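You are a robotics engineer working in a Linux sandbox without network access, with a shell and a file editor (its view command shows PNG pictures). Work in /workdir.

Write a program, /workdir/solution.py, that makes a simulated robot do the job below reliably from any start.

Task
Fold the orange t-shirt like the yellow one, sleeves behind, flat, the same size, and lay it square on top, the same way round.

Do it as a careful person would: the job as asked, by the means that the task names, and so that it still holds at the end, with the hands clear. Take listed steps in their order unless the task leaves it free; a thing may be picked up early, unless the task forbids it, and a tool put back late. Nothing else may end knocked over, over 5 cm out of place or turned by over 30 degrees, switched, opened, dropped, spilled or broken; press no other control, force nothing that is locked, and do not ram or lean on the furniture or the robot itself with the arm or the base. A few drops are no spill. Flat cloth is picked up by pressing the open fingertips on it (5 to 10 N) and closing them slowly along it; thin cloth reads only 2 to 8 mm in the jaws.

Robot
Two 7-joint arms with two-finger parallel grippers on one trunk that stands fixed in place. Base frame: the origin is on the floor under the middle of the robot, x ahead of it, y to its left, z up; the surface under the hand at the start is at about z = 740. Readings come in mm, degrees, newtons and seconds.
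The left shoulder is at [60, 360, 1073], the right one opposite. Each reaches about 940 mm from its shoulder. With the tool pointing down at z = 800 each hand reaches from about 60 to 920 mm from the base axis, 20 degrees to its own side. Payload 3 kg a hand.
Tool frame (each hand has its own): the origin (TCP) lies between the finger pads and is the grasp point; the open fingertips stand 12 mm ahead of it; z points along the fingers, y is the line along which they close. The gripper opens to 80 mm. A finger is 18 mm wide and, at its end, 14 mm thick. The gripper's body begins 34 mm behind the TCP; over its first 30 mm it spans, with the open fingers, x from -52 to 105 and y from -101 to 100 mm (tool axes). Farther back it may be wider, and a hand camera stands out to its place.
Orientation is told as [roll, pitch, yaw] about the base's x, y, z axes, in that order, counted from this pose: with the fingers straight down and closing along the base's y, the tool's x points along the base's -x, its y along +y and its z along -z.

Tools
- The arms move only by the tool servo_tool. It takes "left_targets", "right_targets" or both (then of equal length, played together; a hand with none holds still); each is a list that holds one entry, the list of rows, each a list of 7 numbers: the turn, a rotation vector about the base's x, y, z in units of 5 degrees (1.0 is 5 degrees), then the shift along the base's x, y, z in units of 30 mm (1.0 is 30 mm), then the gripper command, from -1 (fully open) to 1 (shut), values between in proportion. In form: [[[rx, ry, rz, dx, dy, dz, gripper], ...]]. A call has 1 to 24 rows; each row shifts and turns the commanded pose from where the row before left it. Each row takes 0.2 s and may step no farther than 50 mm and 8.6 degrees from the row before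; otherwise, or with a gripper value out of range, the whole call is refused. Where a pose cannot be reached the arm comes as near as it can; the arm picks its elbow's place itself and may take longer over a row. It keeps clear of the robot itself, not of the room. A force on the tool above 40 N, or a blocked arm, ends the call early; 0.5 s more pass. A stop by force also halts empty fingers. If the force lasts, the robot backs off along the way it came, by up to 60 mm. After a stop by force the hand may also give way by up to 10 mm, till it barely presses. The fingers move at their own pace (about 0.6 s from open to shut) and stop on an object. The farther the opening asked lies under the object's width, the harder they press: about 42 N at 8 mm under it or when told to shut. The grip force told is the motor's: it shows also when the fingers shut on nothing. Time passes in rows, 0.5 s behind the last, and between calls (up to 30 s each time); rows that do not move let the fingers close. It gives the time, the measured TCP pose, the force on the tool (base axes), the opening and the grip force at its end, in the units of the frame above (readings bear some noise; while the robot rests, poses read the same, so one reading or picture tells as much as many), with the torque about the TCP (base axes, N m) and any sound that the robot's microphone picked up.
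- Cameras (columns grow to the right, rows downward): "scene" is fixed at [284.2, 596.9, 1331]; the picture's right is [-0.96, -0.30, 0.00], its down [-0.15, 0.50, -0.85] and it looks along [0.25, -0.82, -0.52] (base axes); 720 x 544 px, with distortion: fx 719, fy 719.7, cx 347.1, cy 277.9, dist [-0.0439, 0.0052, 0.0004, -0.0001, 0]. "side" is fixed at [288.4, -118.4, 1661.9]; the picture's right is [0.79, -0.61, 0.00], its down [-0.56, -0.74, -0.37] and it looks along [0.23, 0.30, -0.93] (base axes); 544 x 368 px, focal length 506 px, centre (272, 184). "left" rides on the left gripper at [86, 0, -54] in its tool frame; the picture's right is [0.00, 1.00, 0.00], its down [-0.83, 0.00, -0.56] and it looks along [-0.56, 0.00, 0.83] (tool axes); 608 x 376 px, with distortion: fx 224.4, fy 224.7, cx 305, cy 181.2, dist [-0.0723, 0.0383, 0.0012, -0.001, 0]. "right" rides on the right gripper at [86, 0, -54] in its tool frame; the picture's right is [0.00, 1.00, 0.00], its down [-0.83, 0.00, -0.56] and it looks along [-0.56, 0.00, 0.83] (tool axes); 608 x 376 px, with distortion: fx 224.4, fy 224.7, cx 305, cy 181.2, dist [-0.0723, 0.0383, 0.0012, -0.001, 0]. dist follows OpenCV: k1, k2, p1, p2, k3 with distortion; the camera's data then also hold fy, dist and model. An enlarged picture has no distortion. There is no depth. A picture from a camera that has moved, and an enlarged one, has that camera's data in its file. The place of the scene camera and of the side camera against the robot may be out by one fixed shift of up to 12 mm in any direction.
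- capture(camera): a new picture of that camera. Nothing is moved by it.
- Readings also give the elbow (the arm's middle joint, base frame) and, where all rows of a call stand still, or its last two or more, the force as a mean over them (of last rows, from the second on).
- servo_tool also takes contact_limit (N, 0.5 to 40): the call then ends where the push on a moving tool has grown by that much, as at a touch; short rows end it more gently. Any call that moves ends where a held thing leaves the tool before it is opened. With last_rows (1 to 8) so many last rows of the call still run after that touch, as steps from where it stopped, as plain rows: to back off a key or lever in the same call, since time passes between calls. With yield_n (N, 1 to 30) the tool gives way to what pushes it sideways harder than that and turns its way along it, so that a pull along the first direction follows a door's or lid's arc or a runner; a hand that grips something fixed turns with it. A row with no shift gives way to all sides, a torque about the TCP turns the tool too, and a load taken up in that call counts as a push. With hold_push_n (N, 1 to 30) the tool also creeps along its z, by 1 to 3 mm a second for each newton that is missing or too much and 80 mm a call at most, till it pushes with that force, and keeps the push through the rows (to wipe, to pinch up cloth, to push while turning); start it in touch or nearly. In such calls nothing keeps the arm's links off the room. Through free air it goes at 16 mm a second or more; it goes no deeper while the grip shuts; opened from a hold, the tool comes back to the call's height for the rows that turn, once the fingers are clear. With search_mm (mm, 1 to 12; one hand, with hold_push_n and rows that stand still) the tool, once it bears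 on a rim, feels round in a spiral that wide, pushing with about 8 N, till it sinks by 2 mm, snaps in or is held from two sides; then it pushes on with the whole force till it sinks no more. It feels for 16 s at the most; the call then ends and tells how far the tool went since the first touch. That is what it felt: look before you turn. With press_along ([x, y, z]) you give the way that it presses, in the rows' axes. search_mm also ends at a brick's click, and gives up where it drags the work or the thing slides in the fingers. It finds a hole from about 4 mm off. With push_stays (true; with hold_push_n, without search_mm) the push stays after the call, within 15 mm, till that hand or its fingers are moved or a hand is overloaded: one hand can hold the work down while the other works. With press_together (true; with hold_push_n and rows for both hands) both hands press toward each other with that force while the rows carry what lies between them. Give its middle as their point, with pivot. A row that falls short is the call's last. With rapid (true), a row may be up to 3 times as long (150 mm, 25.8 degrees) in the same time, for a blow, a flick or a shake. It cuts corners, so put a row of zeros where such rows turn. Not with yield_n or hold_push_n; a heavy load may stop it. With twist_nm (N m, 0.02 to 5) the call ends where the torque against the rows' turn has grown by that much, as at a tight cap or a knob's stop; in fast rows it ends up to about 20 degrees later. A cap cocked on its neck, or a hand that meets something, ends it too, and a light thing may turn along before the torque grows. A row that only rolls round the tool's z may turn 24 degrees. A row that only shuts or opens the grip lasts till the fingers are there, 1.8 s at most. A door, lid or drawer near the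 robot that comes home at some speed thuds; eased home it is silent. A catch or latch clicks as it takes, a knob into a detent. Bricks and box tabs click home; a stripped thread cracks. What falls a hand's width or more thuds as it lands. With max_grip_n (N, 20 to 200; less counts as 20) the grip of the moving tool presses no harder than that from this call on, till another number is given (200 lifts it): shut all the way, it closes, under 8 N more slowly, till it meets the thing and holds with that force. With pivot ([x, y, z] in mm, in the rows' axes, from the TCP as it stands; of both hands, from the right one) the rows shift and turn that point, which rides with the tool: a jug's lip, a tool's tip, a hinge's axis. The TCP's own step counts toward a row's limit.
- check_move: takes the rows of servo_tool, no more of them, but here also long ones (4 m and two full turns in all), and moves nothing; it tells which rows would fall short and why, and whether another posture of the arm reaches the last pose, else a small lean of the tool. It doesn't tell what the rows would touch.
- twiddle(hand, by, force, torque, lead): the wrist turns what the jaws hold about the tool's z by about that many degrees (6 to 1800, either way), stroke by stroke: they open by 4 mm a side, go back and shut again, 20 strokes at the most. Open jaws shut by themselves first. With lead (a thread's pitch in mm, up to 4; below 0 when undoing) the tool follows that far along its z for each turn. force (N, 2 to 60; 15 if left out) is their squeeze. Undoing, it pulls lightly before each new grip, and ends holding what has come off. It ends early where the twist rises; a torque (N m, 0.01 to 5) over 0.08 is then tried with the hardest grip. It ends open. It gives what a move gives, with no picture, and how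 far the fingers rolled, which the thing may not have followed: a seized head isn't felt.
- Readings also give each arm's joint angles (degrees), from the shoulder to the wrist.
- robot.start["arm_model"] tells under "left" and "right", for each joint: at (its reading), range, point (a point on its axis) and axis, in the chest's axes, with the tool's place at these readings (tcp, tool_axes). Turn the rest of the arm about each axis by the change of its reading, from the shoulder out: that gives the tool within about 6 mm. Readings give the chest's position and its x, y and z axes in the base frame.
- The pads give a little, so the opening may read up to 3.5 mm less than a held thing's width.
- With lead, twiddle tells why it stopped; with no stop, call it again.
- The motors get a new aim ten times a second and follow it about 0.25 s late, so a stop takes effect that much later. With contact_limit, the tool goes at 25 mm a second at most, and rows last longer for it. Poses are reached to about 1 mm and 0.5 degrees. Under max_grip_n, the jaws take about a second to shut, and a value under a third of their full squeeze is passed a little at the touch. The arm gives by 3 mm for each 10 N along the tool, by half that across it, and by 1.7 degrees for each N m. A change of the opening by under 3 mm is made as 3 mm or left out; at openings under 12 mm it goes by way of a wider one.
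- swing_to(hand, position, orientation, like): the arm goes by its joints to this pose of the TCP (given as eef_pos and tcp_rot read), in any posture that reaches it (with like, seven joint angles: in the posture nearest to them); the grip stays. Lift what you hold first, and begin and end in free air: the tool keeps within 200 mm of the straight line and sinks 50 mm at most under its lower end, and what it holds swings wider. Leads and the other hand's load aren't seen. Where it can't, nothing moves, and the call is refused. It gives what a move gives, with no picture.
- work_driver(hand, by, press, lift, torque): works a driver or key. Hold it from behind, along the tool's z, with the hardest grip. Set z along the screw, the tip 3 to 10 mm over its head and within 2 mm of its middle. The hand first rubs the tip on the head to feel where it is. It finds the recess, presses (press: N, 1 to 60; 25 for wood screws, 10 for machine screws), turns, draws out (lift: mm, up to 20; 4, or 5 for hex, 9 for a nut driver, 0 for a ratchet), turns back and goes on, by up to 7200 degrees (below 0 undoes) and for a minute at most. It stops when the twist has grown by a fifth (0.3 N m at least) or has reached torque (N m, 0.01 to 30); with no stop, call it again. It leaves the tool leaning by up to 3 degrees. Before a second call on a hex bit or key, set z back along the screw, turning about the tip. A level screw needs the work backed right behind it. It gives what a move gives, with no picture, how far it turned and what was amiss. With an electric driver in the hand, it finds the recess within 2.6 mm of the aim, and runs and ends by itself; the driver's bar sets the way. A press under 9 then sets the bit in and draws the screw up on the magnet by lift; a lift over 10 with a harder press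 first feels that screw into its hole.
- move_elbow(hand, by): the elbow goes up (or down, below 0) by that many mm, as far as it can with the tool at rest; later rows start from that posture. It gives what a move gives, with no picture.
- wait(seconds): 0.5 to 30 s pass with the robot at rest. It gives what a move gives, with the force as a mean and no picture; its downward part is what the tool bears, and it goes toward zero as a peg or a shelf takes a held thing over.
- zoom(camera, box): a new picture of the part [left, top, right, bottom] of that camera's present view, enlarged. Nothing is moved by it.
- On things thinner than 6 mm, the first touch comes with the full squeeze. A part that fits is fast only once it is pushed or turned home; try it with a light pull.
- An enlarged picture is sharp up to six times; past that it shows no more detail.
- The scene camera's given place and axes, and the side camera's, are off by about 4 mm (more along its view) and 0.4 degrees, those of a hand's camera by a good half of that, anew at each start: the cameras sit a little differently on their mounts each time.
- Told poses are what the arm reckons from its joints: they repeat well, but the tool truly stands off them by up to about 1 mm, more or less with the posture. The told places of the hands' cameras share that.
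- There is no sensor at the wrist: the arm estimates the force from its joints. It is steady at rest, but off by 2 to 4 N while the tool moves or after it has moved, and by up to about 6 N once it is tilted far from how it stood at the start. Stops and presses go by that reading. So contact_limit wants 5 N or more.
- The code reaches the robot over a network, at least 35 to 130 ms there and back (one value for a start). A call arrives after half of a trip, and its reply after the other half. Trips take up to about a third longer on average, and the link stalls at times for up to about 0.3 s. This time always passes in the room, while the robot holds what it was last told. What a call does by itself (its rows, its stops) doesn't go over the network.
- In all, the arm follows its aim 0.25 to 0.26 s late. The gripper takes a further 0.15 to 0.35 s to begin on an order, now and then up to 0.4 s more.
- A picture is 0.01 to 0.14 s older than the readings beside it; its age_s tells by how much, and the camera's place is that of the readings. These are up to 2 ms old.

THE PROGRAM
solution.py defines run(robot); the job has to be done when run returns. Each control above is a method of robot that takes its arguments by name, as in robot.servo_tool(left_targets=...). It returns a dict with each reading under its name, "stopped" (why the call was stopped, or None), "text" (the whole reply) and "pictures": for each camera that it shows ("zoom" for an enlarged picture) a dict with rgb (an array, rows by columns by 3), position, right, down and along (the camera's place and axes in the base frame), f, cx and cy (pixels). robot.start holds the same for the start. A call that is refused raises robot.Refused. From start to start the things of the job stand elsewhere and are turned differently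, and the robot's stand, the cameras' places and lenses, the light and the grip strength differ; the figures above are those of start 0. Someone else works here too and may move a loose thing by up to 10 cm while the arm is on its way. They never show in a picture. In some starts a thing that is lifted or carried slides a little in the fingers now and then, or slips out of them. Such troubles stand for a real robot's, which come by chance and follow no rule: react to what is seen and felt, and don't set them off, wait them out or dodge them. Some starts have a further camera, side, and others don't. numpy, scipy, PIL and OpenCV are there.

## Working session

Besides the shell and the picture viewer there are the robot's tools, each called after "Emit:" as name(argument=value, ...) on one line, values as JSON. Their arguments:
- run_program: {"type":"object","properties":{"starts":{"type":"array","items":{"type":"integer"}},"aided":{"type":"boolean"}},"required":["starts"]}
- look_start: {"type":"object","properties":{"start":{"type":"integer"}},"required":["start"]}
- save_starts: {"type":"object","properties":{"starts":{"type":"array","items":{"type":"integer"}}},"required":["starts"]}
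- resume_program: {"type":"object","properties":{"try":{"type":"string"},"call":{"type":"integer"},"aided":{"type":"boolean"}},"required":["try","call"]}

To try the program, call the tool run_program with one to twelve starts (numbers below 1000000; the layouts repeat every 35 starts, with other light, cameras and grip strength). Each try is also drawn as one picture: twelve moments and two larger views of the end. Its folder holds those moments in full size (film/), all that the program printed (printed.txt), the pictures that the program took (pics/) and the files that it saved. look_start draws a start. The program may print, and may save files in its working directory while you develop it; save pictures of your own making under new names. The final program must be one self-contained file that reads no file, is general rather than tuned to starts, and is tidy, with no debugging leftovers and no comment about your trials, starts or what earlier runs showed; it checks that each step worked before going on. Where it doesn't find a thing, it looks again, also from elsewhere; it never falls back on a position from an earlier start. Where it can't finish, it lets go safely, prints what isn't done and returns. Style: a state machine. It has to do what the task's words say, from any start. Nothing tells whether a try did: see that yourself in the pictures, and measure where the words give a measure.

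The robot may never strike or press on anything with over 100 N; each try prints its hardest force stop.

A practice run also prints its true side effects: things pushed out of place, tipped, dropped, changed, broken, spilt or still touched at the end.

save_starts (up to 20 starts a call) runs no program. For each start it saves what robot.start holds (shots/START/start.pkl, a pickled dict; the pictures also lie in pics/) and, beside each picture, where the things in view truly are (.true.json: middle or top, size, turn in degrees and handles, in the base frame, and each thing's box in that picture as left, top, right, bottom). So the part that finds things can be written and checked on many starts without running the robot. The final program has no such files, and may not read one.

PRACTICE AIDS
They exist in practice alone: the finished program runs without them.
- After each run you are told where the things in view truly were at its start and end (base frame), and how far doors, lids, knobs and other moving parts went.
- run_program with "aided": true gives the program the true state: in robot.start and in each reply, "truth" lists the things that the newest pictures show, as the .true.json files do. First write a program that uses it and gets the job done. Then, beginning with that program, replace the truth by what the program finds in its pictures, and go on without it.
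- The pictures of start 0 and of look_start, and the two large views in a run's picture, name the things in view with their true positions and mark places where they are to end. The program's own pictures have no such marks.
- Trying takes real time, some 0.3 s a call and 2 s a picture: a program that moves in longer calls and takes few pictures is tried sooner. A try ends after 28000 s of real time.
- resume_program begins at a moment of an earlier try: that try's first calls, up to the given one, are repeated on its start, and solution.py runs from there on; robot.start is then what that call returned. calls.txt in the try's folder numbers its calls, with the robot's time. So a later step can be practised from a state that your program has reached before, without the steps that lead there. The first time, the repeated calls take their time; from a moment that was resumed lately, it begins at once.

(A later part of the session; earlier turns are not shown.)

```bash
cd /workdir && wc -l src/*.py && cat mk.sh && cat src/a_base.py
```

```text
  174 src/a_base.py
  223 src/b_vision.py
  303 src/c_motion.py
  532 src/d_job.py
   52 src/z_dev.py
 1284 total
cd /workdir; cat src/a_base.py src/b_vision.py src/c_motion.py src/d_job.py $@ > solution.py; python -m pyflakes solution.py 2>/dev/null; python -c "exec(compile(open('solution.py').read().replace(\"open('log.txt', 'w')\",'None'),'s','exec'))"
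"""Fold the orange t-shirt like the yellow one and lay it on the pile.

The shirt is hung up by a sleeve and the opposite hem corner, which shakes it out, and is
laid down. It is then taken by the shoulders and drawn flat, face down. Sleeves and sides
are folded onto its back, the collar end is turned over onto the hem, and both hands carry
the packet to the pile. The hand cameras check the outcome of every step.

Lengths are in mm, angles in degrees, forces in N.
"""
import re
from collections import Counter, namedtuple

import cv2
import numpy as np
from scipy import ndimage, optimize
from scipy.spatial.transform import Rotation

HANDS = ("left", "right")
SIDE = {"left": 1, "right": -1}
OTHER = {"left": "right", "right": "left"}
HAND_AT = {1: "left", -1: "right"}
TABLE = 740.0
TALL = TABLE + 86

# The flat shirt as (u, d): u across from its middle, d from the collar tips to the hem.
LENGTH = 430.0
HALF_WIDTH = 160.0
SHOULDER = (132.0, 38.0)
YOKE = [(195, 187), (247, 105), SHOULDER, (52, 0), (30, 13), (0, 18),
        (-30, 13), (-52, 0), (-115, 30)]
BODY = [(HALF_WIDTH, 215), (HALF_WIDTH, LENGTH), (-HALF_WIDTH, LENGTH), (-HALF_WIDTH, 215)]
FLANK = BODY[::-1] + YOKE[:3]
SHOULDER_GRIP = (146.0, 67.0)
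SLEEVE_GRIP = (228.0, 113.0)
DIAGONAL = (425.0, 525.0)


class Trouble(Exception):
    """A step did not work."""


class Spoilt(Trouble):
    """The shirt lies so that the step cannot be tried again."""


# ---------------------------------------------------------------- geometry

def vec(*values):
    return np.array(values, float)


def unit(v):
    return np.asarray(v, float) / np.linalg.norm(v)


def rot(roll=0.0, pitch=0.0, yaw=0.0):
    return Rotation.from_euler("xyz", [roll, pitch, yaw], degrees=True)


def heading_of(v):
    return float(np.degrees(np.arctan2(v[1], v[0])))


def direction(heading):
    return vec(np.cos(np.radians(heading)), np.sin(np.radians(heading)))


def wrap(angle, about=0.0, period=360.0):
    return (angle - about + period / 2) % period - period / 2 + about


class Frame:
    """Axes on the table: d runs along the heading and u to the left of it."""

    def __init__(self, origin, heading):
        self.origin = np.array(origin[:2], float)
        self.heading = float(heading)
        self.axes = np.array([direction(heading + 90), direction(heading)])

    def world(self, ud):
        return self.origin + np.asarray(ud, float) @ self.axes

    def local(self, xy):
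        return (np.asarray(xy, float)[..., :2] - self.origin) @ self.axes.T

    def at(self, u, d, z):
        return vec(*self.world((u, d)), z)

    def moved(self, u=0.0, d=0.0, turn=0.0):
        return Frame(self.world((u, d)), self.heading + turn)


class Grid:
    """A level raster of points in the base frame."""

    def __init__(self, low, high, step):
        self.low, self.step = vec(*low), step
        ranges = [np.arange(a, b, step) for a, b in zip(low, high)]
        self.xy = np.stack(np.meshgrid(*ranges, indexing="ij"), -1).astype(float)

    @classmethod
    def around(cls, centre, radius, step=2.0):
        return cls(vec(*centre[:2]) - radius, vec(*centre[:2]) + radius, step)

    def points(self, z):
        return np.dstack([self.xy, np.full(self.xy.shape[:2], z)])

    def read(self, field, xy):
        index = np.moveaxis((np.asarray(xy, float) - self.low) / self.step, -1, 0)
        values = ndimage.map_coordinates(field, index.reshape(2, -1), order=1, mode="nearest")
        return values.reshape(index.shape[1:])

    def depth(self, mask):
        """Signed distance to the mask's outline, positive inside."""
        inside, outside = (cv2.distanceTransform(np.uint8(m), cv2.DIST_L2, 5)
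                           for m in (mask, ~mask))
        return np.clip(np.where(mask, inside - 0.5, 0.5 - outside), -1e3, 1e3) * self.step

    def area(self, mask):
        return np.count_nonzero(mask) * self.step ** 2


def opened(mask, size):
    kernel = cv2.getStructuringElement(cv2.MORPH_ELLIPSE, (size, size))
    return cv2.morphologyEx(np.uint8(mask), cv2.MORPH_OPEN, kernel) > 0


def grown(mask, size):
    kernel = cv2.getStructuringElement(cv2.MORPH_ELLIPSE, (size, size))
    return cv2.dilate(np.uint8(mask), kernel) > 0


def largest(mask):
    labels, count = ndimage.label(mask)
    if count == 0:
        return mask
    return labels == 1 + np.argmax(np.bincount(labels.ravel())[1:])


def hull(mask):
    filled = np.zeros(mask.shape, np.uint8)
    if mask.any():
        cv2.fillConvexPoly(filled, cv2.convexHull(cv2.findNonZero(np.uint8(mask))), 1)
    return filled > 0


def box_of(points, heading):
    """The tightest rectangle: a frame at its middle, near the heading; width; length."""
    angle = cv2.minAreaRect(np.float32(points))[2]
    frame = Frame(points[0], wrap(angle, heading, 90))
    local = frame.local(points)
    low, high = local.min(0), local.max(0)
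    return frame.moved(*(low + high) / 2), *(high - low)


def trace(corners, spacing=12.0):
    """Points along an outline that has the cloth on its right, with outward normals."""
    points, normals = [], []
    for a, b in zip(np.array(corners[:-1], float), np.array(corners[1:], float)):
        count = max(1, round(np.linalg.norm(b - a) / spacing))
        along = unit(b - a)
        points += [a + (b - a) * (k + 0.5) / count for k in range(count)]
        normals += [(-along[1], along[0])] * count
    return np.array(points), np.array(normals)


def fit_outline(grid, depth, outline, frame):
    """Slides and turns the frame till the outline lies on the mask's edge."""
    def misfit(change):
        return grid.read(depth, frame.moved(*change).world(outline))

    best = optimize.least_squares(misfit, np.zeros(3), loss="cauchy", f_scale=4.0,
                                  x_scale=(1, 1, 0.3))
    return frame.moved(*best.x), np.abs(best.fun)
```

```bash
cd /workdir && cat src/b_vision.py
```

```text
# ---------------------------------------------------------------- vision

class View:
    """A hand camera's picture as colour cues.

    red is 0 for wood and for grey things, high for orange and low for yellow and green;
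    warm is higher for wood than for grey things, and highest for dyed cloth;
    rich is high where a warm colour is also bright, as on the table against the floor;
    orange is above 0 on the shirt as it lies on the table;
    dyed is above 0 on the shirt as it hangs before the walls, however dark it is.
    """

    def __init__(self, picture, neutral=None):
        self.picture = picture
        smooth = cv2.GaussianBlur(np.float32(picture["rgb"]), (0, 0), 0.8)
        r, g, b = np.log(smooth + 4).transpose(2, 0, 1)
        red = r - g + 0.6 * np.maximum(b - g, -0.75)
        rich = np.log(np.maximum(smooth[..., 0] - smooth[..., 2], 4))
        self.neutral = np.median(red) if neutral is None else neutral
        red -= self.neutral
        self.cues = {"red": red, "warm": r - b, "rich": rich,
                     "orange": np.minimum.reduce([red - 0.15, (r - b - 0.7) / 2, r - 3.4]),
                     "dyed": np.minimum(r - g - self.neutral - 0.46, (r - b - 1.0) / 2)}

    def read(self, points, *names):
        """Which of the points the fingers leave in sight, and the named cues there."""
        pic = self.picture
        ray = np.asarray(points, float) - pic["position"]
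        x, y, z = (ray @ np.asarray(pic[axis]) for axis in ("right", "down", "along"))
        ahead = z > 1
        x, y = x / np.where(ahead, z, 1), y / np.where(ahead, z, 1)
        r2 = x * x + y * y
        hidden = (y > 0.72) | ((y > 0.22) & (abs(x) > 0.27) & (abs(x) < 0.62 + y))
        k1, k2, p1, p2, k3 = pic.get("dist", (0, 0, 0, 0, 0))
        scale = 1 + r2 * (k1 + r2 * (k2 + r2 * k3))
        col = pic["cx"] + pic["f"] * (x * scale + 2 * p1 * x * y + p2 * (r2 + 2 * x * x))
        row = pic["cy"] + pic.get("fy", pic["f"]) * (
            y * scale + p1 * (r2 + 2 * y * y) + 2 * p2 * x * y)
        rows, cols = pic["rgb"].shape[:2]
        seen = (ahead & ~hidden & (r2 < 3) & (col > 1) & (col < cols - 2)
                & (row > 1) & (row < rows - 2))
        return seen, *(ndimage.map_coordinates(self.cues[name], [row, col], order=1,
                                               mode="nearest") for name in names)


def is_pile(red):
    return red < -0.12


class Cloth:
    """The orange shirt as it lies, seen from above."""

    def __init__(self, view, centre, z):
        self.grid = Grid.around(centre, 400)
        seen, orange, red = view.read(self.grid.points(z), "orange", "red")
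        self.orange = largest(opened(seen & (orange > 0), 3))
        self.pile = self.grid.xy[opened(seen & is_pile(red), 7)]
        self.mask = ndimage.binary_fill_holes(self.orange)
        self.face_up = self.shows_print(self.mask)
        self.area = self.grid.area(self.mask)
        self.points = self.grid.xy[self.mask]
        self.depth = self.grid.depth(self.mask)
        self.whole = not (grown(self.mask, 5) & ~ndimage.binary_erosion(seen)).any()

    def shows_print(self, within):
        return self.grid.area(opened(within & ~self.orange, 11)) > 1200

    def middle(self):
        return (self.points.min(0) + self.points.max(0)) / 2

    def still_at(self, view, place):
        """Whether a close view shows cloth and bare table round the place as before."""
        near = np.linalg.norm(self.grid.xy - place[:2], axis=-1) < 70
        seen, orange = view.read(self.grid.points(place[2])[near], "orange")
        cloth = seen & self.orange[near] & (self.depth[near] > 10)
        bare = seen & (self.depth[near] < -25)
        changed = (cloth & (orange <= 0)) | (bare & (orange > 0))
        return changed.sum() <= 0.3 * (cloth | bare).sum()

    def find(self, shape):
        """Where a shape with one sleeve lies: frame of the collar, side of the sleeve, misfit."""
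        coarse = self.grid.xy[::4, ::4][self.depth[::4, ::4] > -30]
        origins = coarse[abs(self.grid.read(self.depth, coarse)) < 30]
        points, normals = trace(shape, 24)
        probes = np.vstack([points - 10 * normals, points + 10 * normals])
        wanted = np.repeat([10.0, -10.0], len(points))
        found = []
        for side in (1, -1):
            scores = []
            for heading in range(0, 360, 4):
                places = origins[:, None] + Frame((0, 0), heading).world(probes * (side, 1))
                cost = np.minimum(abs(self.grid.read(self.depth, places) - wanted), 15).mean(1)
                scores.append((cost.min(), heading, origins[np.argmin(cost)]))
            _, heading, origin = min(scores, key=lambda score: score[0])
            outline = trace(shape, 8)[0] * (side, 1)
            frame, errors = fit_outline(self.grid, self.depth, outline, Frame(origin, heading))
            found.append((frame, side, np.minimum(errors, 15).mean()))
        return min(found, key=lambda fit: fit[2])

    def find_body(self, guess):
        """Frame of the collar from the sides and the hem, and the misfit of each point."""
        return fit_outline(self.grid, self.depth, trace(BODY, 10)[0], guess)

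    def loose_corners(self):
        """Places just inside corners that stand out, with their headings; the far side first."""
        centred = self.points - self.points.mean(0)
        across = np.linalg.eigh(centred.T @ centred)[1][:, 0]
        far_side = wrap(heading_of(across), 0, 180)
        for heading in far_side + vec(0, 90, -90, 180, 45, -45, 135, -135):
            tip = self.points[np.argmax(centred @ direction(heading))]
            near = self.points[np.linalg.norm(self.points - tip, axis=1) < 45]
            yield tip + 18 * unit(near.mean(0) - tip), heading


class Table:
    """Where the table top is, and how far each place is from its edge and from things."""

    def __init__(self, views, earlier=None):
        self.grid = Grid((100, -800), (1250, 800), 4.0)
        wood, orange, yellow, sighted = np.zeros((4, *self.grid.xy.shape[:2]), bool)
        points = self.grid.points(TABLE)
        for view in views:
            seen, red, cue = view.read(points, "red", "orange")
            orange |= opened(seen & (cue > 0), 5)
            yellow |= opened(seen & is_pile(red), 5)
            sighted |= seen
        orange = hull(largest(orange))
        for view in views:
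            wood |= self.bare_wood(grown(orange, 61), *view.read(points, "red", "warm", "rich"))
        top = earlier.inland > 0 if earlier else hull(opened(wood, 7) | orange)
        covered = top & sighted & ~wood
        pile = largest(opened(covered & yellow, 15))
        # Narrow patches that are not wood are the arms' shadows.
        others = covered & ~grown(orange, 11) & ~grown(pile, 15)
        tall = opened(others, 11) & grown(opened(others, 27), 21)
        self.inland = self.grid.depth(top)
        self.room = self.grid.depth(~(tall | (grown(pile, 9) & ~wood)))
        self.headroom = self.grid.depth(~tall)
        self.shirt, self.pile = self.grid.xy[orange], self.grid.xy[pile]

    def read(self, field, xy):
        return self.grid.read(getattr(self, field), np.asarray(xy, float)[..., :2])

    @staticmethod
    def bare_wood(seed, seen, red, warm, rich):
        """The plain surface that spreads from the seed without crossing a sharp edge."""
        plain = seen & (abs(red) < 0.09)
        if np.count_nonzero(plain & seed) < 200:
            return np.zeros_like(seen)
        for cue, lowest in ((warm, -0.3), (rich, -0.55)):
            slope = ndimage.gaussian_gradient_magnitude(cue, 1.2)
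            plain = plain & (cue > np.median(cue[plain & seed]) + lowest) & (slope < 0.03)
        labels, _ = ndimage.label(opened(plain, 5))
        share = np.bincount(labels[seed], minlength=2)[1:]
        return grown(np.isin(labels, 1 + np.flatnonzero(share > 0.3 * share.max())), 5) & seen


class Square:
    """A folded shirt's outline: a frame at its middle that heads to the collar, and its size."""

    def __init__(self, points):
        box = box_of(points, 0.0)[0]
        self.frame = max((box.moved(turn=turn) for turn in (0, 90, 180, -90)),
                         key=lambda frame: self.notch(frame.local(points)))
        self.frame = Frame(self.frame.origin, wrap(self.frame.heading))
        self.width, self.length = np.ptp(self.frame.local(points), axis=0)

    @staticmethod
    def notch(local):
        """How far the middle of the far end lies behind the points either side of it."""
        def end(u):
            return local[abs(local[:, 0] - u) < 12, 1].max(initial=0.0)
        return min(end(52), end(-52)) - end(0) + 0.05 * (np.ptp(local[:, 1]))


class Packet:
    """The folded orange shirt's outline, in a frame at its middle."""

    def __init__(self, cloth, heading):
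        self.frame, self.width, self.length = box_of(cloth.points, heading)
        outline = hull(cloth.mask)
        self.face_up = cloth.shows_print(outline)
        self.filled = cloth.grid.area(outline) / (self.width * self.length)

    def fits(self, pile):
        return (self.face_up and self.filled > 0.85 and abs(self.width - pile.width) < 22
                and -18 < self.length - pile.length < 26)


def yellow_points(view, centre, z):
    grid = Grid.around(centre, 260, 1.5)
    seen, red, rich = view.read(grid.points(z), "red", "rich")
    pile = largest(opened(seen & is_pile(red), 7))
    if grid.area(pile) < 15000:
        return None
    top = largest(opened(pile & (rich > np.median(rich[pile]) - 0.7), 7))
    return grid.xy[top] if not (grown(top, 5) & ~seen).any() else None


def lowest_tip(views, top):
    """The lowest tip of the cloth that hangs from top, where all views agree on cloth.

    Of two tips that hang about as low, the one nearer the plumb line is the hem corner.
    """
    ranges = np.arange(-140, 141, 3.5), np.arange(-140, 141, 3.5), np.arange(-570, -140, 3.0)
    points = top + np.stack(np.meshgrid(*ranges, indexing="ij"), -1)
    solid = np.ones(points.shape[:3], bool)
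    sightings = np.zeros(points.shape[:3], int)
    for view in views:
        seen, dyed = view.read(points[solid], "dyed")
        orange = seen & (dyed > 0)
        sightings[solid] += orange
        solid[solid] = orange | ~seen
    cloth = points[largest(ndimage.binary_opening(sightings * solid >= 3, np.ones((2, 2, 2))))]
    if len(cloth) < 2000:
        raise Trouble("no hanging shirt in sight")
    aside = np.linalg.norm(cloth[:, :2] - top[:2], axis=1)
    tip = cloth[np.argmin(cloth[:, 2] + 0.4 * aside)]
    near = cloth[np.linalg.norm(cloth - tip, axis=1) < 25]
    bottom = near[:, 2].min()
    return vec(*near[near[:, 2] < bottom + 7, :2].mean(0), bottom)
```

```bash
cd /workdir && cat src/c_motion.py
```

```text
# ---------------------------------------------------------------- motion

Goal = namedtuple("Goal", "position rotation opening", defaults=(None, None, None))
Leg = namedtuple("Leg", "goals step rows", defaults=(48.0, 1))

OPEN, SHUT = 80.0, 0.0
ELBOW_OUT = [-45, 25, 50, 100, -20, 100, 0]
# Lowest points of the gripper's body and camera from the TCP, with the fingers straight down.
HOUSING = np.array([(x, y, 34) for x in (-30, 30) for y in (-101, -50, 50, 101)]
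                   + [(-105, -15, 36), (-105, 15, 36), (52, 0, 34)], float)
CAMERA = vec(-86, 0, 54)
STRETCH = (225.0, 702.0)
# Lean that keeps the wrists apart while both hands hold the strip or the packet.
SPLAY = 22.0


def shoulder_of(hand):
    return vec(60, 360 * SIDE[hand], 1073)


def span(hand, xy):
    """Level distance from the hand's shoulder."""
    return np.linalg.norm(np.asarray(xy, float)[..., :2] - shoulder_of(hand)[:2], axis=-1)


def stretch(hand, position, rotation):
    """Distance from the shoulder to the wrist's bend at this pose."""
    fingers = rotation.apply([0, 0, -1])
    arm = position - 207 * fingers - shoulder_of(hand)
    along = arm @ fingers
    return np.hypot(along, np.linalg.norm(arm - along * fingers) - 88)


def overreach(hand, position, rotation):
    """By how much the pose is too far for the arm (above 0) or too near (below 0)."""
    distance = stretch(hand, position, rotation)
    return distance - np.clip(distance, *STRETCH)


def leaned(hand, position, rotation, floor, keep_jaws_level=False):
    """The rotation, leaned as far as the arm needs to get there and the housing allows."""
    excess = overreach(hand, position, rotation)
    if excess == 0:
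        return rotation
    axis = np.sign(excess) * unit(np.cross(rotation.apply([0, 0, -1]), position - shoulder_of(hand)))
    if keep_jaws_level:
        closing = rotation.apply([0, 1, 0])
        axis = closing * np.sign(closing @ axis)
    options = [rotation]
    for angle in range(2, 62, 2):
        option = Rotation.from_rotvec(axis * angle, degrees=True) * rotation
        if position[2] + option.apply(HOUSING)[:, 2].min() < floor + 5:
            break
        options.append(option)
    return min(options, key=lambda option: abs(overreach(hand, position, option)))


def overlooking(hand, centre, radius, z):
    """The steepest pose in reach from which the hand's camera sees a level disc."""
    bearing = heading_of(vec(*centre) - shoulder_of(hand)[:2])
    for pitch in range(18, -25, -3):
        near, far = np.tan(np.radians(vec(-4, 45) - pitch))
        height = 2 * radius / (far - near)
        for yaw in (0, bearing / 2, bearing):
            rotation = rot(0, pitch, yaw)
            eye = vec(*(centre - height * (near + far) / 2 * direction(yaw)), z + height)
            goal = Goal(eye - rotation.apply(CAMERA), rotation, OPEN)
            if overreach(hand, goal.position, rotation) == 0:
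                return goal
    return goal


def watching(hand, hang):
    """Three poses round the hanging shirt from which the hand's camera sees its lower half."""
    bearing = heading_of(hang - shoulder_of(hand)[:2])
    poses = [(heading, Goal(vec(*(hang - 270 * direction(heading)), TABLE + 275),
                            rot(0, -50, heading), OPEN))
             for heading in bearing - SIDE[hand] * np.arange(18, 100, 2)]
    poses = [pose for pose in poses if overreach(hand, *pose[1][:2]) == 0][:27] or poses[:27]
    return [poses[0], poses[-1], poses[len(poses) // 2]]


def touchdown(target):
    """How far past the target's middle both hands can hang the packet."""
    return max((d for d in range(-120, 125, 5) if all(
        span(hand, target.world((74 * SIDE[hand], d))) < 915 for hand in HANDS)), default=-120)


def pinching(hand, place, rotation, opening, top, floor):
    """The goal at which the open fingertips touch cloth of that height."""
    rotation = leaned(hand, vec(*place, top + 12), rotation, floor, keep_jaws_level=True)
    lift = 9 * abs(rotation.apply([1, 0, 0])[2])
    return Goal(vec(*place, top + lift) - 12 * rotation.apply([0, 0, -1]), rotation, opening)


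def between(start, end, step=48.0, rows=1):
    """Goals row by row from start to end, short enough for the servo."""
    turns = {hand: (end[hand].rotation * start[hand].rotation.inv()).as_rotvec() for hand in end}
    shifts = {hand: end[hand].position - start[hand].position for hand in end}
    count = int(np.ceil(max(rows, *(np.linalg.norm(v) / step - 1e-6 for v in shifts.values()),
                            *(np.degrees(np.linalg.norm(v)) / 8.4 - 1e-6 for v in turns.values()))))
    return [{hand: Goal(start[hand].position + shifts[hand] * k / count,
                        Rotation.from_rotvec(turns[hand] * k / count) * start[hand].rotation,
                        end[hand].opening) for hand in end} for k in range(1, count + 1)]


class Arms:
    """Both arms, moved by absolute goals."""

    def __init__(self, robot):
        self.robot = robot
        self.reading = robot.start
        self.floor = TABLE
        self.aim, self.wanted, self.neutral = {}, {}, {}
        for hand in HANDS:
            self.aim[hand] = Goal(opening=OPEN)
            self.settle(hand)

    def position(self, hand):
        return vec(*self.reading[hand + "_eef_pos"])

    def holds(self, hand):
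        return self.aim[hand].opening == SHUT and self.reading[hand + "_width"] > 0.7

    def settle(self, hand):
        """Takes the measured pose as the commanded one."""
        self.wanted[hand] = rot(*self.reading[hand + "_tcp_rot"])
        self.aim[hand] = Goal(self.position(hand), self.wanted[hand], self.aim[hand].opening)

    def view(self, hand):
        picture = self.robot.capture(camera=hand)["pictures"][hand]
        view = View(picture, self.neutral.get(hand))
        self.neutral[hand] = view.neutral
        return view

    def move(self, *legs):
        """Runs through the legs; what a goal leaves out stays as it was."""
        hands = [hand for hand in HANDS if any(hand in leg.goals for leg in legs)]
        now = {hand: self.aim[hand] for hand in hands}
        path = []
        for leg in legs:
            end = {hand: self.complete(hand, leg.goals.get(hand, Goal()), now[hand])
                   for hand in hands}
            path += between(now, end, leg.step, leg.rows)
            now = end
        self.follow(path)

    def complete(self, hand, goal, before):
        opening = before.opening if goal.opening is None else goal.opening
        if goal.position is None and goal.rotation is None:
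            return before._replace(opening=opening)
        position = before.position if goal.position is None else vec(*goal.position)
        if goal.rotation is not None:
            self.wanted[hand] = goal.rotation
        return Goal(position, leaned(hand, position, self.wanted[hand], self.floor), opening)

    def follow(self, path):
        """Sends the rows; after one that falls short it goes on with the next."""
        last, shortfalls = path[-1], 0
        while path:
            path = between(self.aim, path[0], 49.5) + path[1:]
            done = min(len(path), 24)
            self.reading = self.robot.servo_tool(**{
                hand + "_targets": [self.rows(hand, path[:done])] for hand in last})
            short = re.search(r"out of reach.*?row (\d+)", self.reading["text"])
            if short:
                done, shortfalls = int(short.group(1)), shortfalls + 1
            self.aim.update(path[done - 1])
            path = path[done:]
            if short or self.reading["stopped"]:
                for hand in last:
                    self.settle(hand)
            if self.reading["stopped"]:
                raise Trouble(self.reading["stopped"])
            if shortfalls > 12:
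                break
        if any(np.linalg.norm(self.position(hand) - last[hand].position) > 30 for hand in last):
            raise Trouble("a place is out of reach")

    def rows(self, hand, path):
        rows, before = [], self.aim[hand]
        for goal in (step[hand] for step in path):
            turn = (goal.rotation * before.rotation.inv()).as_rotvec(degrees=True) / 5
            shift = (goal.position - before.position) / 30
            rows.append([*map(float, turn), *map(float, shift), float(1 - goal.opening / 40)])
            before = goal
        return rows

    def unwind(self, hand, always=False):
        """Brings the elbow outward before the shoulder joint winds up to its stop."""
        joints = self.reading[hand + "_joint angles"]
        wound = joints[2] < -25 or (joints[1] < 0 and abs(joints[0]) > 80)
        if not (wound or always):
            return
        try:
            self.reading = self.robot.swing_to(
                hand=hand, position=self.reading[hand + "_eef_pos"],
                orientation=self.reading[hand + "_tcp_rot"], like=ELBOW_OUT)
        except self.robot.Refused:
            return
        self.settle(hand)

    def raised(self, hands, by):
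        return Leg({hand: Goal(self.aim[hand].position + (0, 0, by)) for hand in hands})

    def press(self, hands, force):
        """Goes up or down a little till each hand's fingertips bear on the cloth."""
        for _ in range(6):
            missing = {hand: force - self.reading[hand + "_ft_force"][2] for hand in hands}
            if all(-5 < value < 3 for value in missing.values()):
                return
            self.move(Leg({hand: Goal(self.aim[hand].position - (0, 0, np.clip(value * 0.55, -6, 5)))
                           for hand, value in missing.items()}))


def grip(hands, opening):
    return Leg({hand: Goal(opening=opening) for hand in hands})


def pause(hands, seconds):
    return Leg({hand: Goal() for hand in hands}, rows=round(seconds / 0.2))


def parked(hand):
    return Goal((600, 480 * SIDE[hand], 950), rot(), OPEN)


def abreast(frame, half, d, z, tilt=0.0, opening=None, step=48.0):
    """Both hands side by side across the frame, closing along it, with the cameras outward."""
    return Leg({hand: Goal(frame.at(SIDE[hand] * half, d, z),
                           rot(0, -tilt, frame.heading - 90 * SIDE[hand]), opening)
                for hand in HANDS}, step)


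# ---------------------------------------------------------------- choice of places

def best_place(table, needs, reaches, headings):
    """The frame that best keeps the needed points on bare table and within reach.

    needs: (u, d, distance from the table's edge, from things, from tall things, weight)
    reaches: (hands of which one must get there, u, d, longest span)
    """
    origins = Grid((200, -450), (950, 400), 10.0).xy.reshape(-1, 2)
    best = []
    for heading in headings:
        axes = Frame((0, 0), heading)
        cost = np.full(len(origins), 0.6 * heading ** 2)
        for u, d, *distances, weight in needs:
            places = origins + axes.world((u, d))
            for field, least in zip(("inland", "room", "headroom"), distances):
                cost += weight * np.maximum(least - table.read(field, places), 0) ** 2
        for hands, u, d, longest in reaches:
            places = origins + axes.world((u, d))
            spans = np.min([span(hand, places) for hand in hands], axis=0)
            cost += 2 * np.maximum(spans - longest, 0) ** 2
            cost += 0.01 * np.maximum(spans - longest + 150, 0) ** 2
            cost += 2 * np.maximum(270 - places[:, 0], 0) ** 2
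        best.append((cost.min(), heading, origins[np.argmin(cost)]))
    _, heading, origin = min(best, key=lambda option: option[0])
    return Frame(origin, heading)


def folding_place(table):
    """Where the collar is to lie while the shirt is folded."""
    needs, reaches = [(0, d, 0, 150, 0, 1) for d in (150, 300)], []
    for side in (1, -1):
        needs += [(side * u, *rest) for u, *rest in (
            (55, 0, 25, 30, 0, 0.15), (80, 10, 5, 100, 0, 1), (146, 45, 10, 60, 0, 1),
            (228, 120, 22, 25, 120, 0.6), (215, 180, 15, 20, 0, 0.3), (160, 250, 20, 40, 0, 1),
            (160, 340, 20, 40, 0, 1), (160, 430, 25, 70, 80, 1), (60, 430, 25, 75, 80, 1))]
        reaches += [([HAND_AT[side]], side * 146, 440, 880), ([HAND_AT[side]], side * 68, 30, 780),
                    (HANDS, side * 146, 412, 845), (HANDS, side * 48, 412, 875)]
    return best_place(table, needs, reaches, range(-45, 46, 5))


def laying_place(table, sleeve_side):
    """Where the hands let go of the shirt that they have drawn out by its diagonal.

    If it is known which hand holds the sleeve, the shoulders are left easy to take.
    """
    needs, reaches = [(0, 0, 20, 40, 0, 0.5), (0, -130, 0, 120, 0, 1)], []
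    for side in (1, -1):
        needs += [(side * 222, 0, -50 if side == -sleeve_side else 15, 0, 130, 2)]
        reaches += [([HAND_AT[side]], side * 222, d, 800) for d in (0, -330)]
    for side in [sleeve_side] if sleeve_side else [1, -1]:
        needs += [(side * 248, -63, 15, 0, 0, 0.5), (side * 185, -215, 20, 0, 0, 1),
                  (-side * 90, -290, 15, 20, 0, 1), (-side * 100, -130, 0, 10, 0, 0.3)]
    if sleeve_side:
        side = sleeve_side
        needs += [(side * 248, -63, 35, 110, 0, 2), (-side * 23, -250, 35, 110, 0, 2),
                  (side * 185, -215, 0, 30, 0, 1), (side * 222, 0, 0, 110, 0, 1),
                  (-side * 222, 0, -50, 40, 0, 0.5)]
        reaches += [([HAND_AT[side]], side * 248, -63, 770), ([HAND_AT[-side]], -side * 23, -250, 770)]
    return best_place(table, needs, reaches, range(-45, 46, 5))


def hanging_place(table):
    """Where the shirt is held up: over bare table, and within easy reach of both hands."""
    needs = [(0, 0, 170, 120, 0, 1)]
    reaches = [([hand], 0, 0, 690) for hand in HANDS] + [(HANDS, 0, -280, 900)]
    return best_place(table, needs, reaches, [0]).origin
```

```bash
cd /workdir && sed -n 1,290p src/d_job.py
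```

```text
# ---------------------------------------------------------------- the job

class Job:
    """A state machine: each state checks what it is handed and names the next state."""

    ATTEMPTS = 5

    def __init__(self, robot):
        self.arms = Arms(robot)
        self.table = None
        self.pile = None
        self.pile_top = None
        self.shirt_at = None
        self.holder = None
        self.corner_held = False
        self.sleeve_side = 0
        self.hang = None
        self.diagonal = None
        self.frame = None
        self.cloth = None
        self.untouched = True
        self.tried = []
        self.pile_home = None
        self.misses = 0

    def run(self):
        in_the_air = (self.take_corner, self.change_hands, self.lay_out)
        state, visits = self.begin, Counter()
        while state is not None:
            name = state.__name__
            if state == self.pick_up:
                visits = Counter({name: visits[name]})
            visits[name] += 1
            if visits[name] > self.ATTEMPTS:
                if state in (self.begin, self.pick_up):
                    raise Trouble(f"{name} failed {self.ATTEMPTS} times")
                self.let_go()
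                state = self.pick_up
                continue
            print("state:", name)
            try:
                state = state()
            except Trouble as trouble:
                print("trouble:", trouble)
                self.let_go()
                if isinstance(trouble, Spoilt) or state in in_the_air:
                    state = self.pick_up

    # ------------------------------------------------------------ looking

    def survey(self):
        """Maps the table from two heights of view with both hand cameras."""
        for shift in (0, 120, -120):
            views = []
            for x, z, pitch in ((490, 1230, 20), (600, 1250, 0)):
                self.arms.move(Leg({hand: Goal((x, 80 + shift + 190 * SIDE[hand], z), rot(0, pitch), OPEN)
                                    for hand in HANDS}))
                views += [self.arms.view(hand) for hand in HANDS]
            table = Table(views, self.table)
            if len(table.shirt) > 500 and len(table.pile) > 500:
                self.table = table
                self.shirt_at = table.shirt.mean(0)
                return
        raise Trouble("the shirt and the pile are not both in sight")

    def view_from_above(self, centre, radius, z, hand=None):
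        hand = hand or min(HANDS, key=lambda h: span(h, centre))
        self.arms.move(Leg({hand: overlooking(hand, centre, radius, z), OTHER[hand]: parked(OTHER[hand])}))
        for each in HANDS:
            self.arms.unwind(each)
        return self.arms.view(hand)

    def look(self, radius=280, z=TABLE + 6):
        """The whole shirt from above; where it is not, the table is searched again."""
        for attempt in range(4):
            view = self.view_from_above(self.shirt_at, radius + 25 * attempt, z)
            cloth = Cloth(view, self.shirt_at, z)
            if cloth.area < 12000:
                self.survey()
                continue
            self.shirt_at = cloth.middle()
            if cloth.whole:
                return cloth
        raise Trouble("the shirt is not in sight")

    def measure_pile(self):
        """The yellow shirt's outline, and its height from two views side by side."""
        centre = self.table.pile.mean(0) if self.pile is None else self.pile.frame.origin
        for _ in range(3):
            level = TABLE + 30
            views = [self.view_from_above(centre + (0, offset), 200, level, "left") for offset in (-60, 60)]
            outlines = [yellow_points(view, centre, level) for view in views]
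            if all(outline is not None for outline in outlines):
                break
            self.survey()
            centre = self.table.pile.mean(0)
        else:
            raise Trouble("the pile is not in sight")
        eyes = np.array([view.picture["position"] for view in views])
        middles = np.array([Square(outline).frame.origin for outline in outlines])
        slopes = (middles - eyes[:, :2]) / (level - eyes[:, 2:])
        spread = slopes[1] - slopes[0]
        rise = np.clip((middles[0] - middles[1]) @ spread / (spread @ spread), -25, 100)
        squares = [Square(outline + (outline - eye[:2]) * rise / (level - eye[2]))
                   for outline, eye in zip(outlines, eyes)]
        self.pile = squares[0]
        self.pile.frame = Frame((squares[0].frame.origin + squares[1].frame.origin) / 2,
                                (squares[0].frame.heading + squares[1].frame.heading) / 2)
        self.pile_top = level + rise + 14

    # ------------------------------------------------------------ handling

    def is_clear(self, goal):
        """Whether fingers and housing keep off the pile and off tall things at this goal."""
        tips = [(x, side * (goal.opening / 2 + 14), -12) for x in (-9, 9) for side in (1, -1)]
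        points = goal.position + goal.rotation.apply(np.vstack([HOUSING, tips]))
        on_pile = (self.table.read("room", points) < 5) & (points[:, 2] < self.pile_top)
        on_tall = (self.table.read("headroom", points) < 15) & (points[:, 2] < TALL)
        return not (on_pile | on_tall).any()

    def pinch_goal(self, hand, place, rotation, opening, top=TABLE + 4):
        """The goal for a pinch at this place, or None where the hand has no room."""
        goal = pinching(hand, place, rotation, opening, top, self.arms.floor)
        in_reach = overreach(hand, goal.position, goal.rotation) < 8
        return goal if in_reach and self.table.read("inland", place) > 5 and self.is_clear(goal) else None

    def pinch(self, cloth, down, force=9.0):
        """Presses the open fingertips on the cloth at each hand's goal and shuts them."""
        arms = self.arms
        pair = len(down) == 2
        nearest = min(goal.position[0] for goal in down.values())

        def above(height, x=0, apart=0, rows=1):
            return Leg({hand: goal._replace(position=goal.position + (
                pair * max(0, x - nearest), pair * apart * SIDE[hand], height))
                for hand, goal in down.items()}, rows=rows)

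        # Near the trunk the hands come in low from in front, or the shoulders wind up.
        idle = {hand: parked(hand) for hand in HANDS if hand not in down}
        arms.move(Leg({**idle, **above(125, 430, 45).goals}))
        for hand in down:
            arms.unwind(hand)
        arms.move(above(70, 380), above(62))
        for hand, goal in down.items():
            if cloth is not None and not cloth.still_at(arms.view(hand), goal.position - (0, 0, 12)):
                raise Trouble("the shirt is not where it was")
        arms.move(above(14), above(-4, rows=2))
        arms.press(down, force)
        arms.move(grip(down, SHUT))
        self.check_grip(down)

    def check_grip(self, hands):
        if not all(self.arms.holds(hand) for hand in hands):
            raise Trouble("there is no cloth in the fingers")

    def let_go(self):
        """Puts down on the table whatever is held, and lifts the open hands."""
        arms = self.arms
        arms.floor = TABLE
        holding = [hand for hand in HANDS if arms.holds(hand)]
        try:
            if holding and max(arms.position(hand)[2] for hand in holding) > TABLE + 130:
                place = laying_place(self.table, 0)
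                self.shirt_at = place.world((0, -150))
                if len(holding) == 2:
                    half = np.linalg.norm(arms.position("left") - arms.position("right")) / 2
                    legs = [abreast(place, half, d, z, 15) for d, z in ((-280, 1150), (-50, 810))]
                else:
                    hand = holding[0]
                    arms.unwind(hand)
                    legs = [Leg({OTHER[hand]: parked(OTHER[hand])})]
                    legs += [Leg({hand: Goal(place.at(0, d, z), rot(0, 0, -45 * SIDE[hand]))})
                             for d, z in ((-260, 1150), (-30, 800))]
                arms.move(*legs)
        except Trouble as trouble:
            print("trouble:", trouble)
        try:
            arms.move(grip(HANDS, 50), Leg({hand: Goal(
                vec(*arms.position(hand)[:2], max(arms.position(hand)[2], TABLE + 190))) for hand in HANDS}))
        except Trouble as trouble:
            print("trouble:", trouble)

    def fold_over(self, cloth, side, start, end, opening, height):
        """One hand carries a point of the edge over in an arc and smooths it down."""
        frame = self.frame
        hand = HAND_AT[side]
        far = {h: max(span(h, frame.world(start)), span(h, frame.world(end))) for h in HANDS}
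        if far[hand] > max(790, far[OTHER[hand]]):
            hand = OTHER[hand]
        for _ in range(30):
            outer = frame.world(start + (side * (opening / 2 + 12), 0))
            goal = self.pinch_goal(hand, frame.world(start), rot(0, 0, frame.heading), opening)
            if goal and self.table.read("inland", outer) > -8:
                break
            shift = vec(2 * side, 0) if span(hand, frame.world(start)) < 840 else vec(0, 2)
            start, end = start - shift, end + shift * (1, -1)
        else:
            raise Spoilt("there is no room for the hand")
        self.pinch(cloth, {hand: goal})
        radius, onward = np.linalg.norm(end - start) / 2, unit(end - start)
        arc = [frame.at(*(start + (end - start) * (1 - np.cos(angle)) / 2),
                        TABLE + 17 + height * radius * np.sin(angle) + 14 * angle / np.pi)
               for angle in np.radians([45, 90, 135, 180])]
        self.arms.move(*(Leg({hand: Goal(point)}, 30) for point in arc), grip([hand], 26),
                       Leg({hand: Goal(frame.at(*(end + 22 * onward), TABLE + 36))}),
                       Leg({hand: Goal(frame.at(*(end + 25 * onward), TABLE + 130))}))

    def pinch_pair(self, cloth, frame, d, top):
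        """Both hands pinch the strip or the packet near its sides; gives half their distance."""
        half = max(self.pile.width / 2 - 22, 72)
        down = {hand: self.pinch_goal(hand, goal.position[:2], goal.rotation, 44, top)
                for hand, goal in abreast(frame, half, d, top, SPLAY).goals.items()}
        if None in down.values():
            raise Spoilt("there is no room for the hands")
        self.pinch(cloth, down)
        return half + 2

    def transfer(self, cloth, packet, level, target, top):
        """Takes the packet by its fold and draws it onto the target from the far side."""
        arms, inset = self.arms, 14
        frame = packet.frame.moved(d=-packet.length / 2)
        half = self.pinch_pair(cloth, frame, inset, level + 16)
        high = max(level, top) + packet.length + 8
        far, end = touchdown(target), inset + 4 - packet.length / 2
        arms.move(abreast(frame, half, inset + 25, level + 120, SPLAY),
                  abreast(frame, half, inset + 130, high + 25, SPLAY))
        arms.floor = top
        arms.move(abreast(target, half, far - 40, high + 15, SPLAY),
                  abreast(target, half, far, top + packet.length + 6, SPLAY), pause(HANDS, 0.6))
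        self.check_grip(HANDS)
        arms.move(abreast(target, half, end + 8, top + 44, SPLAY, step=30),
                  abreast(target, half, end, top + 34, SPLAY), grip(HANDS, 30))
        arms.move(arms.raised(HANDS, 70))
        arms.floor = TABLE
        arms.move(Leg({"right": Goal(arms.aim["right"].position + (0, -200, 80))}))
        self.shirt_at = target.origin

    def push_pile(self, by):
        """The left hand's open fingers push the pile along itself by its lowest shirt."""
        frame, way = self.pile.frame, np.sign(by)
        # On the way out the packet lies on the pile, and the hand leans away from it.
        rotation = rot(0, 38 if by > 0 else 0, frame.heading - 180)
        half_turned = Leg({"left": parked("left")._replace(rotation=rot(0, 0, -90))})

        def tips(travel, height, step=48.0):
            place = frame.at(0, way * (travel - self.pile.length / 2 - 9), TABLE + height)
            return Leg({"left": Goal(place + 12 * rotation.apply([0, 0, 1]), rotation, OPEN)}, step)

        self.arms.move(Leg({"right": parked("right"), **half_turned.goals}), tips(-35, 160), tips(-30, 14))
        self.arms.move(tips(abs(by), 14, 12), tips(abs(by) - 30, 16), tips(abs(by) - 40, 160), half_turned)
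        self.pile.frame = frame.moved(d=by)

    # ------------------------------------------------------------ states

    def begin(self):
        self.arms.move(Leg({hand: Goal((540, 260 * SIDE[hand], 1150), rot(0, 10), OPEN) for hand in HANDS}))
        for hand in HANDS:
            self.arms.unwind(hand, always=True)
        self.survey()
        self.measure_pile()
        return self.pick_up

    def pick_up(self):
        """Lifts the shirt by a sleeve if one can be told, else by a corner that stands out."""
        if not self.untouched:
            self.survey()
        cloth = self.look(210 if self.untouched else 280, TABLE + 8)
        options = []
        for frame, side, misfit in (cloth.find(YOKE), cloth.find(FLANK)):
            place = frame.world((side * SLEEVE_GRIP[0], SLEEVE_GRIP[1]))
            if misfit < 4 and cloth.grid.read(cloth.depth, place) > 4:
                hand = HAND_AT[-side if cloth.face_up else side]
                options.append((hand, place, frame.heading + 90 - 30 * side, True))
        for place, heading in cloth.loose_corners():
            hand = "right" if span("right", place) < max(830, span("left", place)) else "left"
            options.append((hand, place, heading, False))
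        for hand, place, heading, known in options:
            goals = [self.pinch_goal(hand, place, rot(0, 0, wrap(heading + turn, 0, 180)), 35)
                     for turn in (0, 20, -20, 45, -45, 90)]
            tried = sum(np.linalg.norm(place - other) < 20 for other in self.tried)
            if any(goals) and tried < 2:
                break
        else:
            raise Trouble("there is no corner to take")
        self.tried.append(place)
        self.pinch(cloth, {hand: next(filter(None, goals))})
        self.tried = []
        self.holder, self.corner_held = hand, known or self.untouched
```

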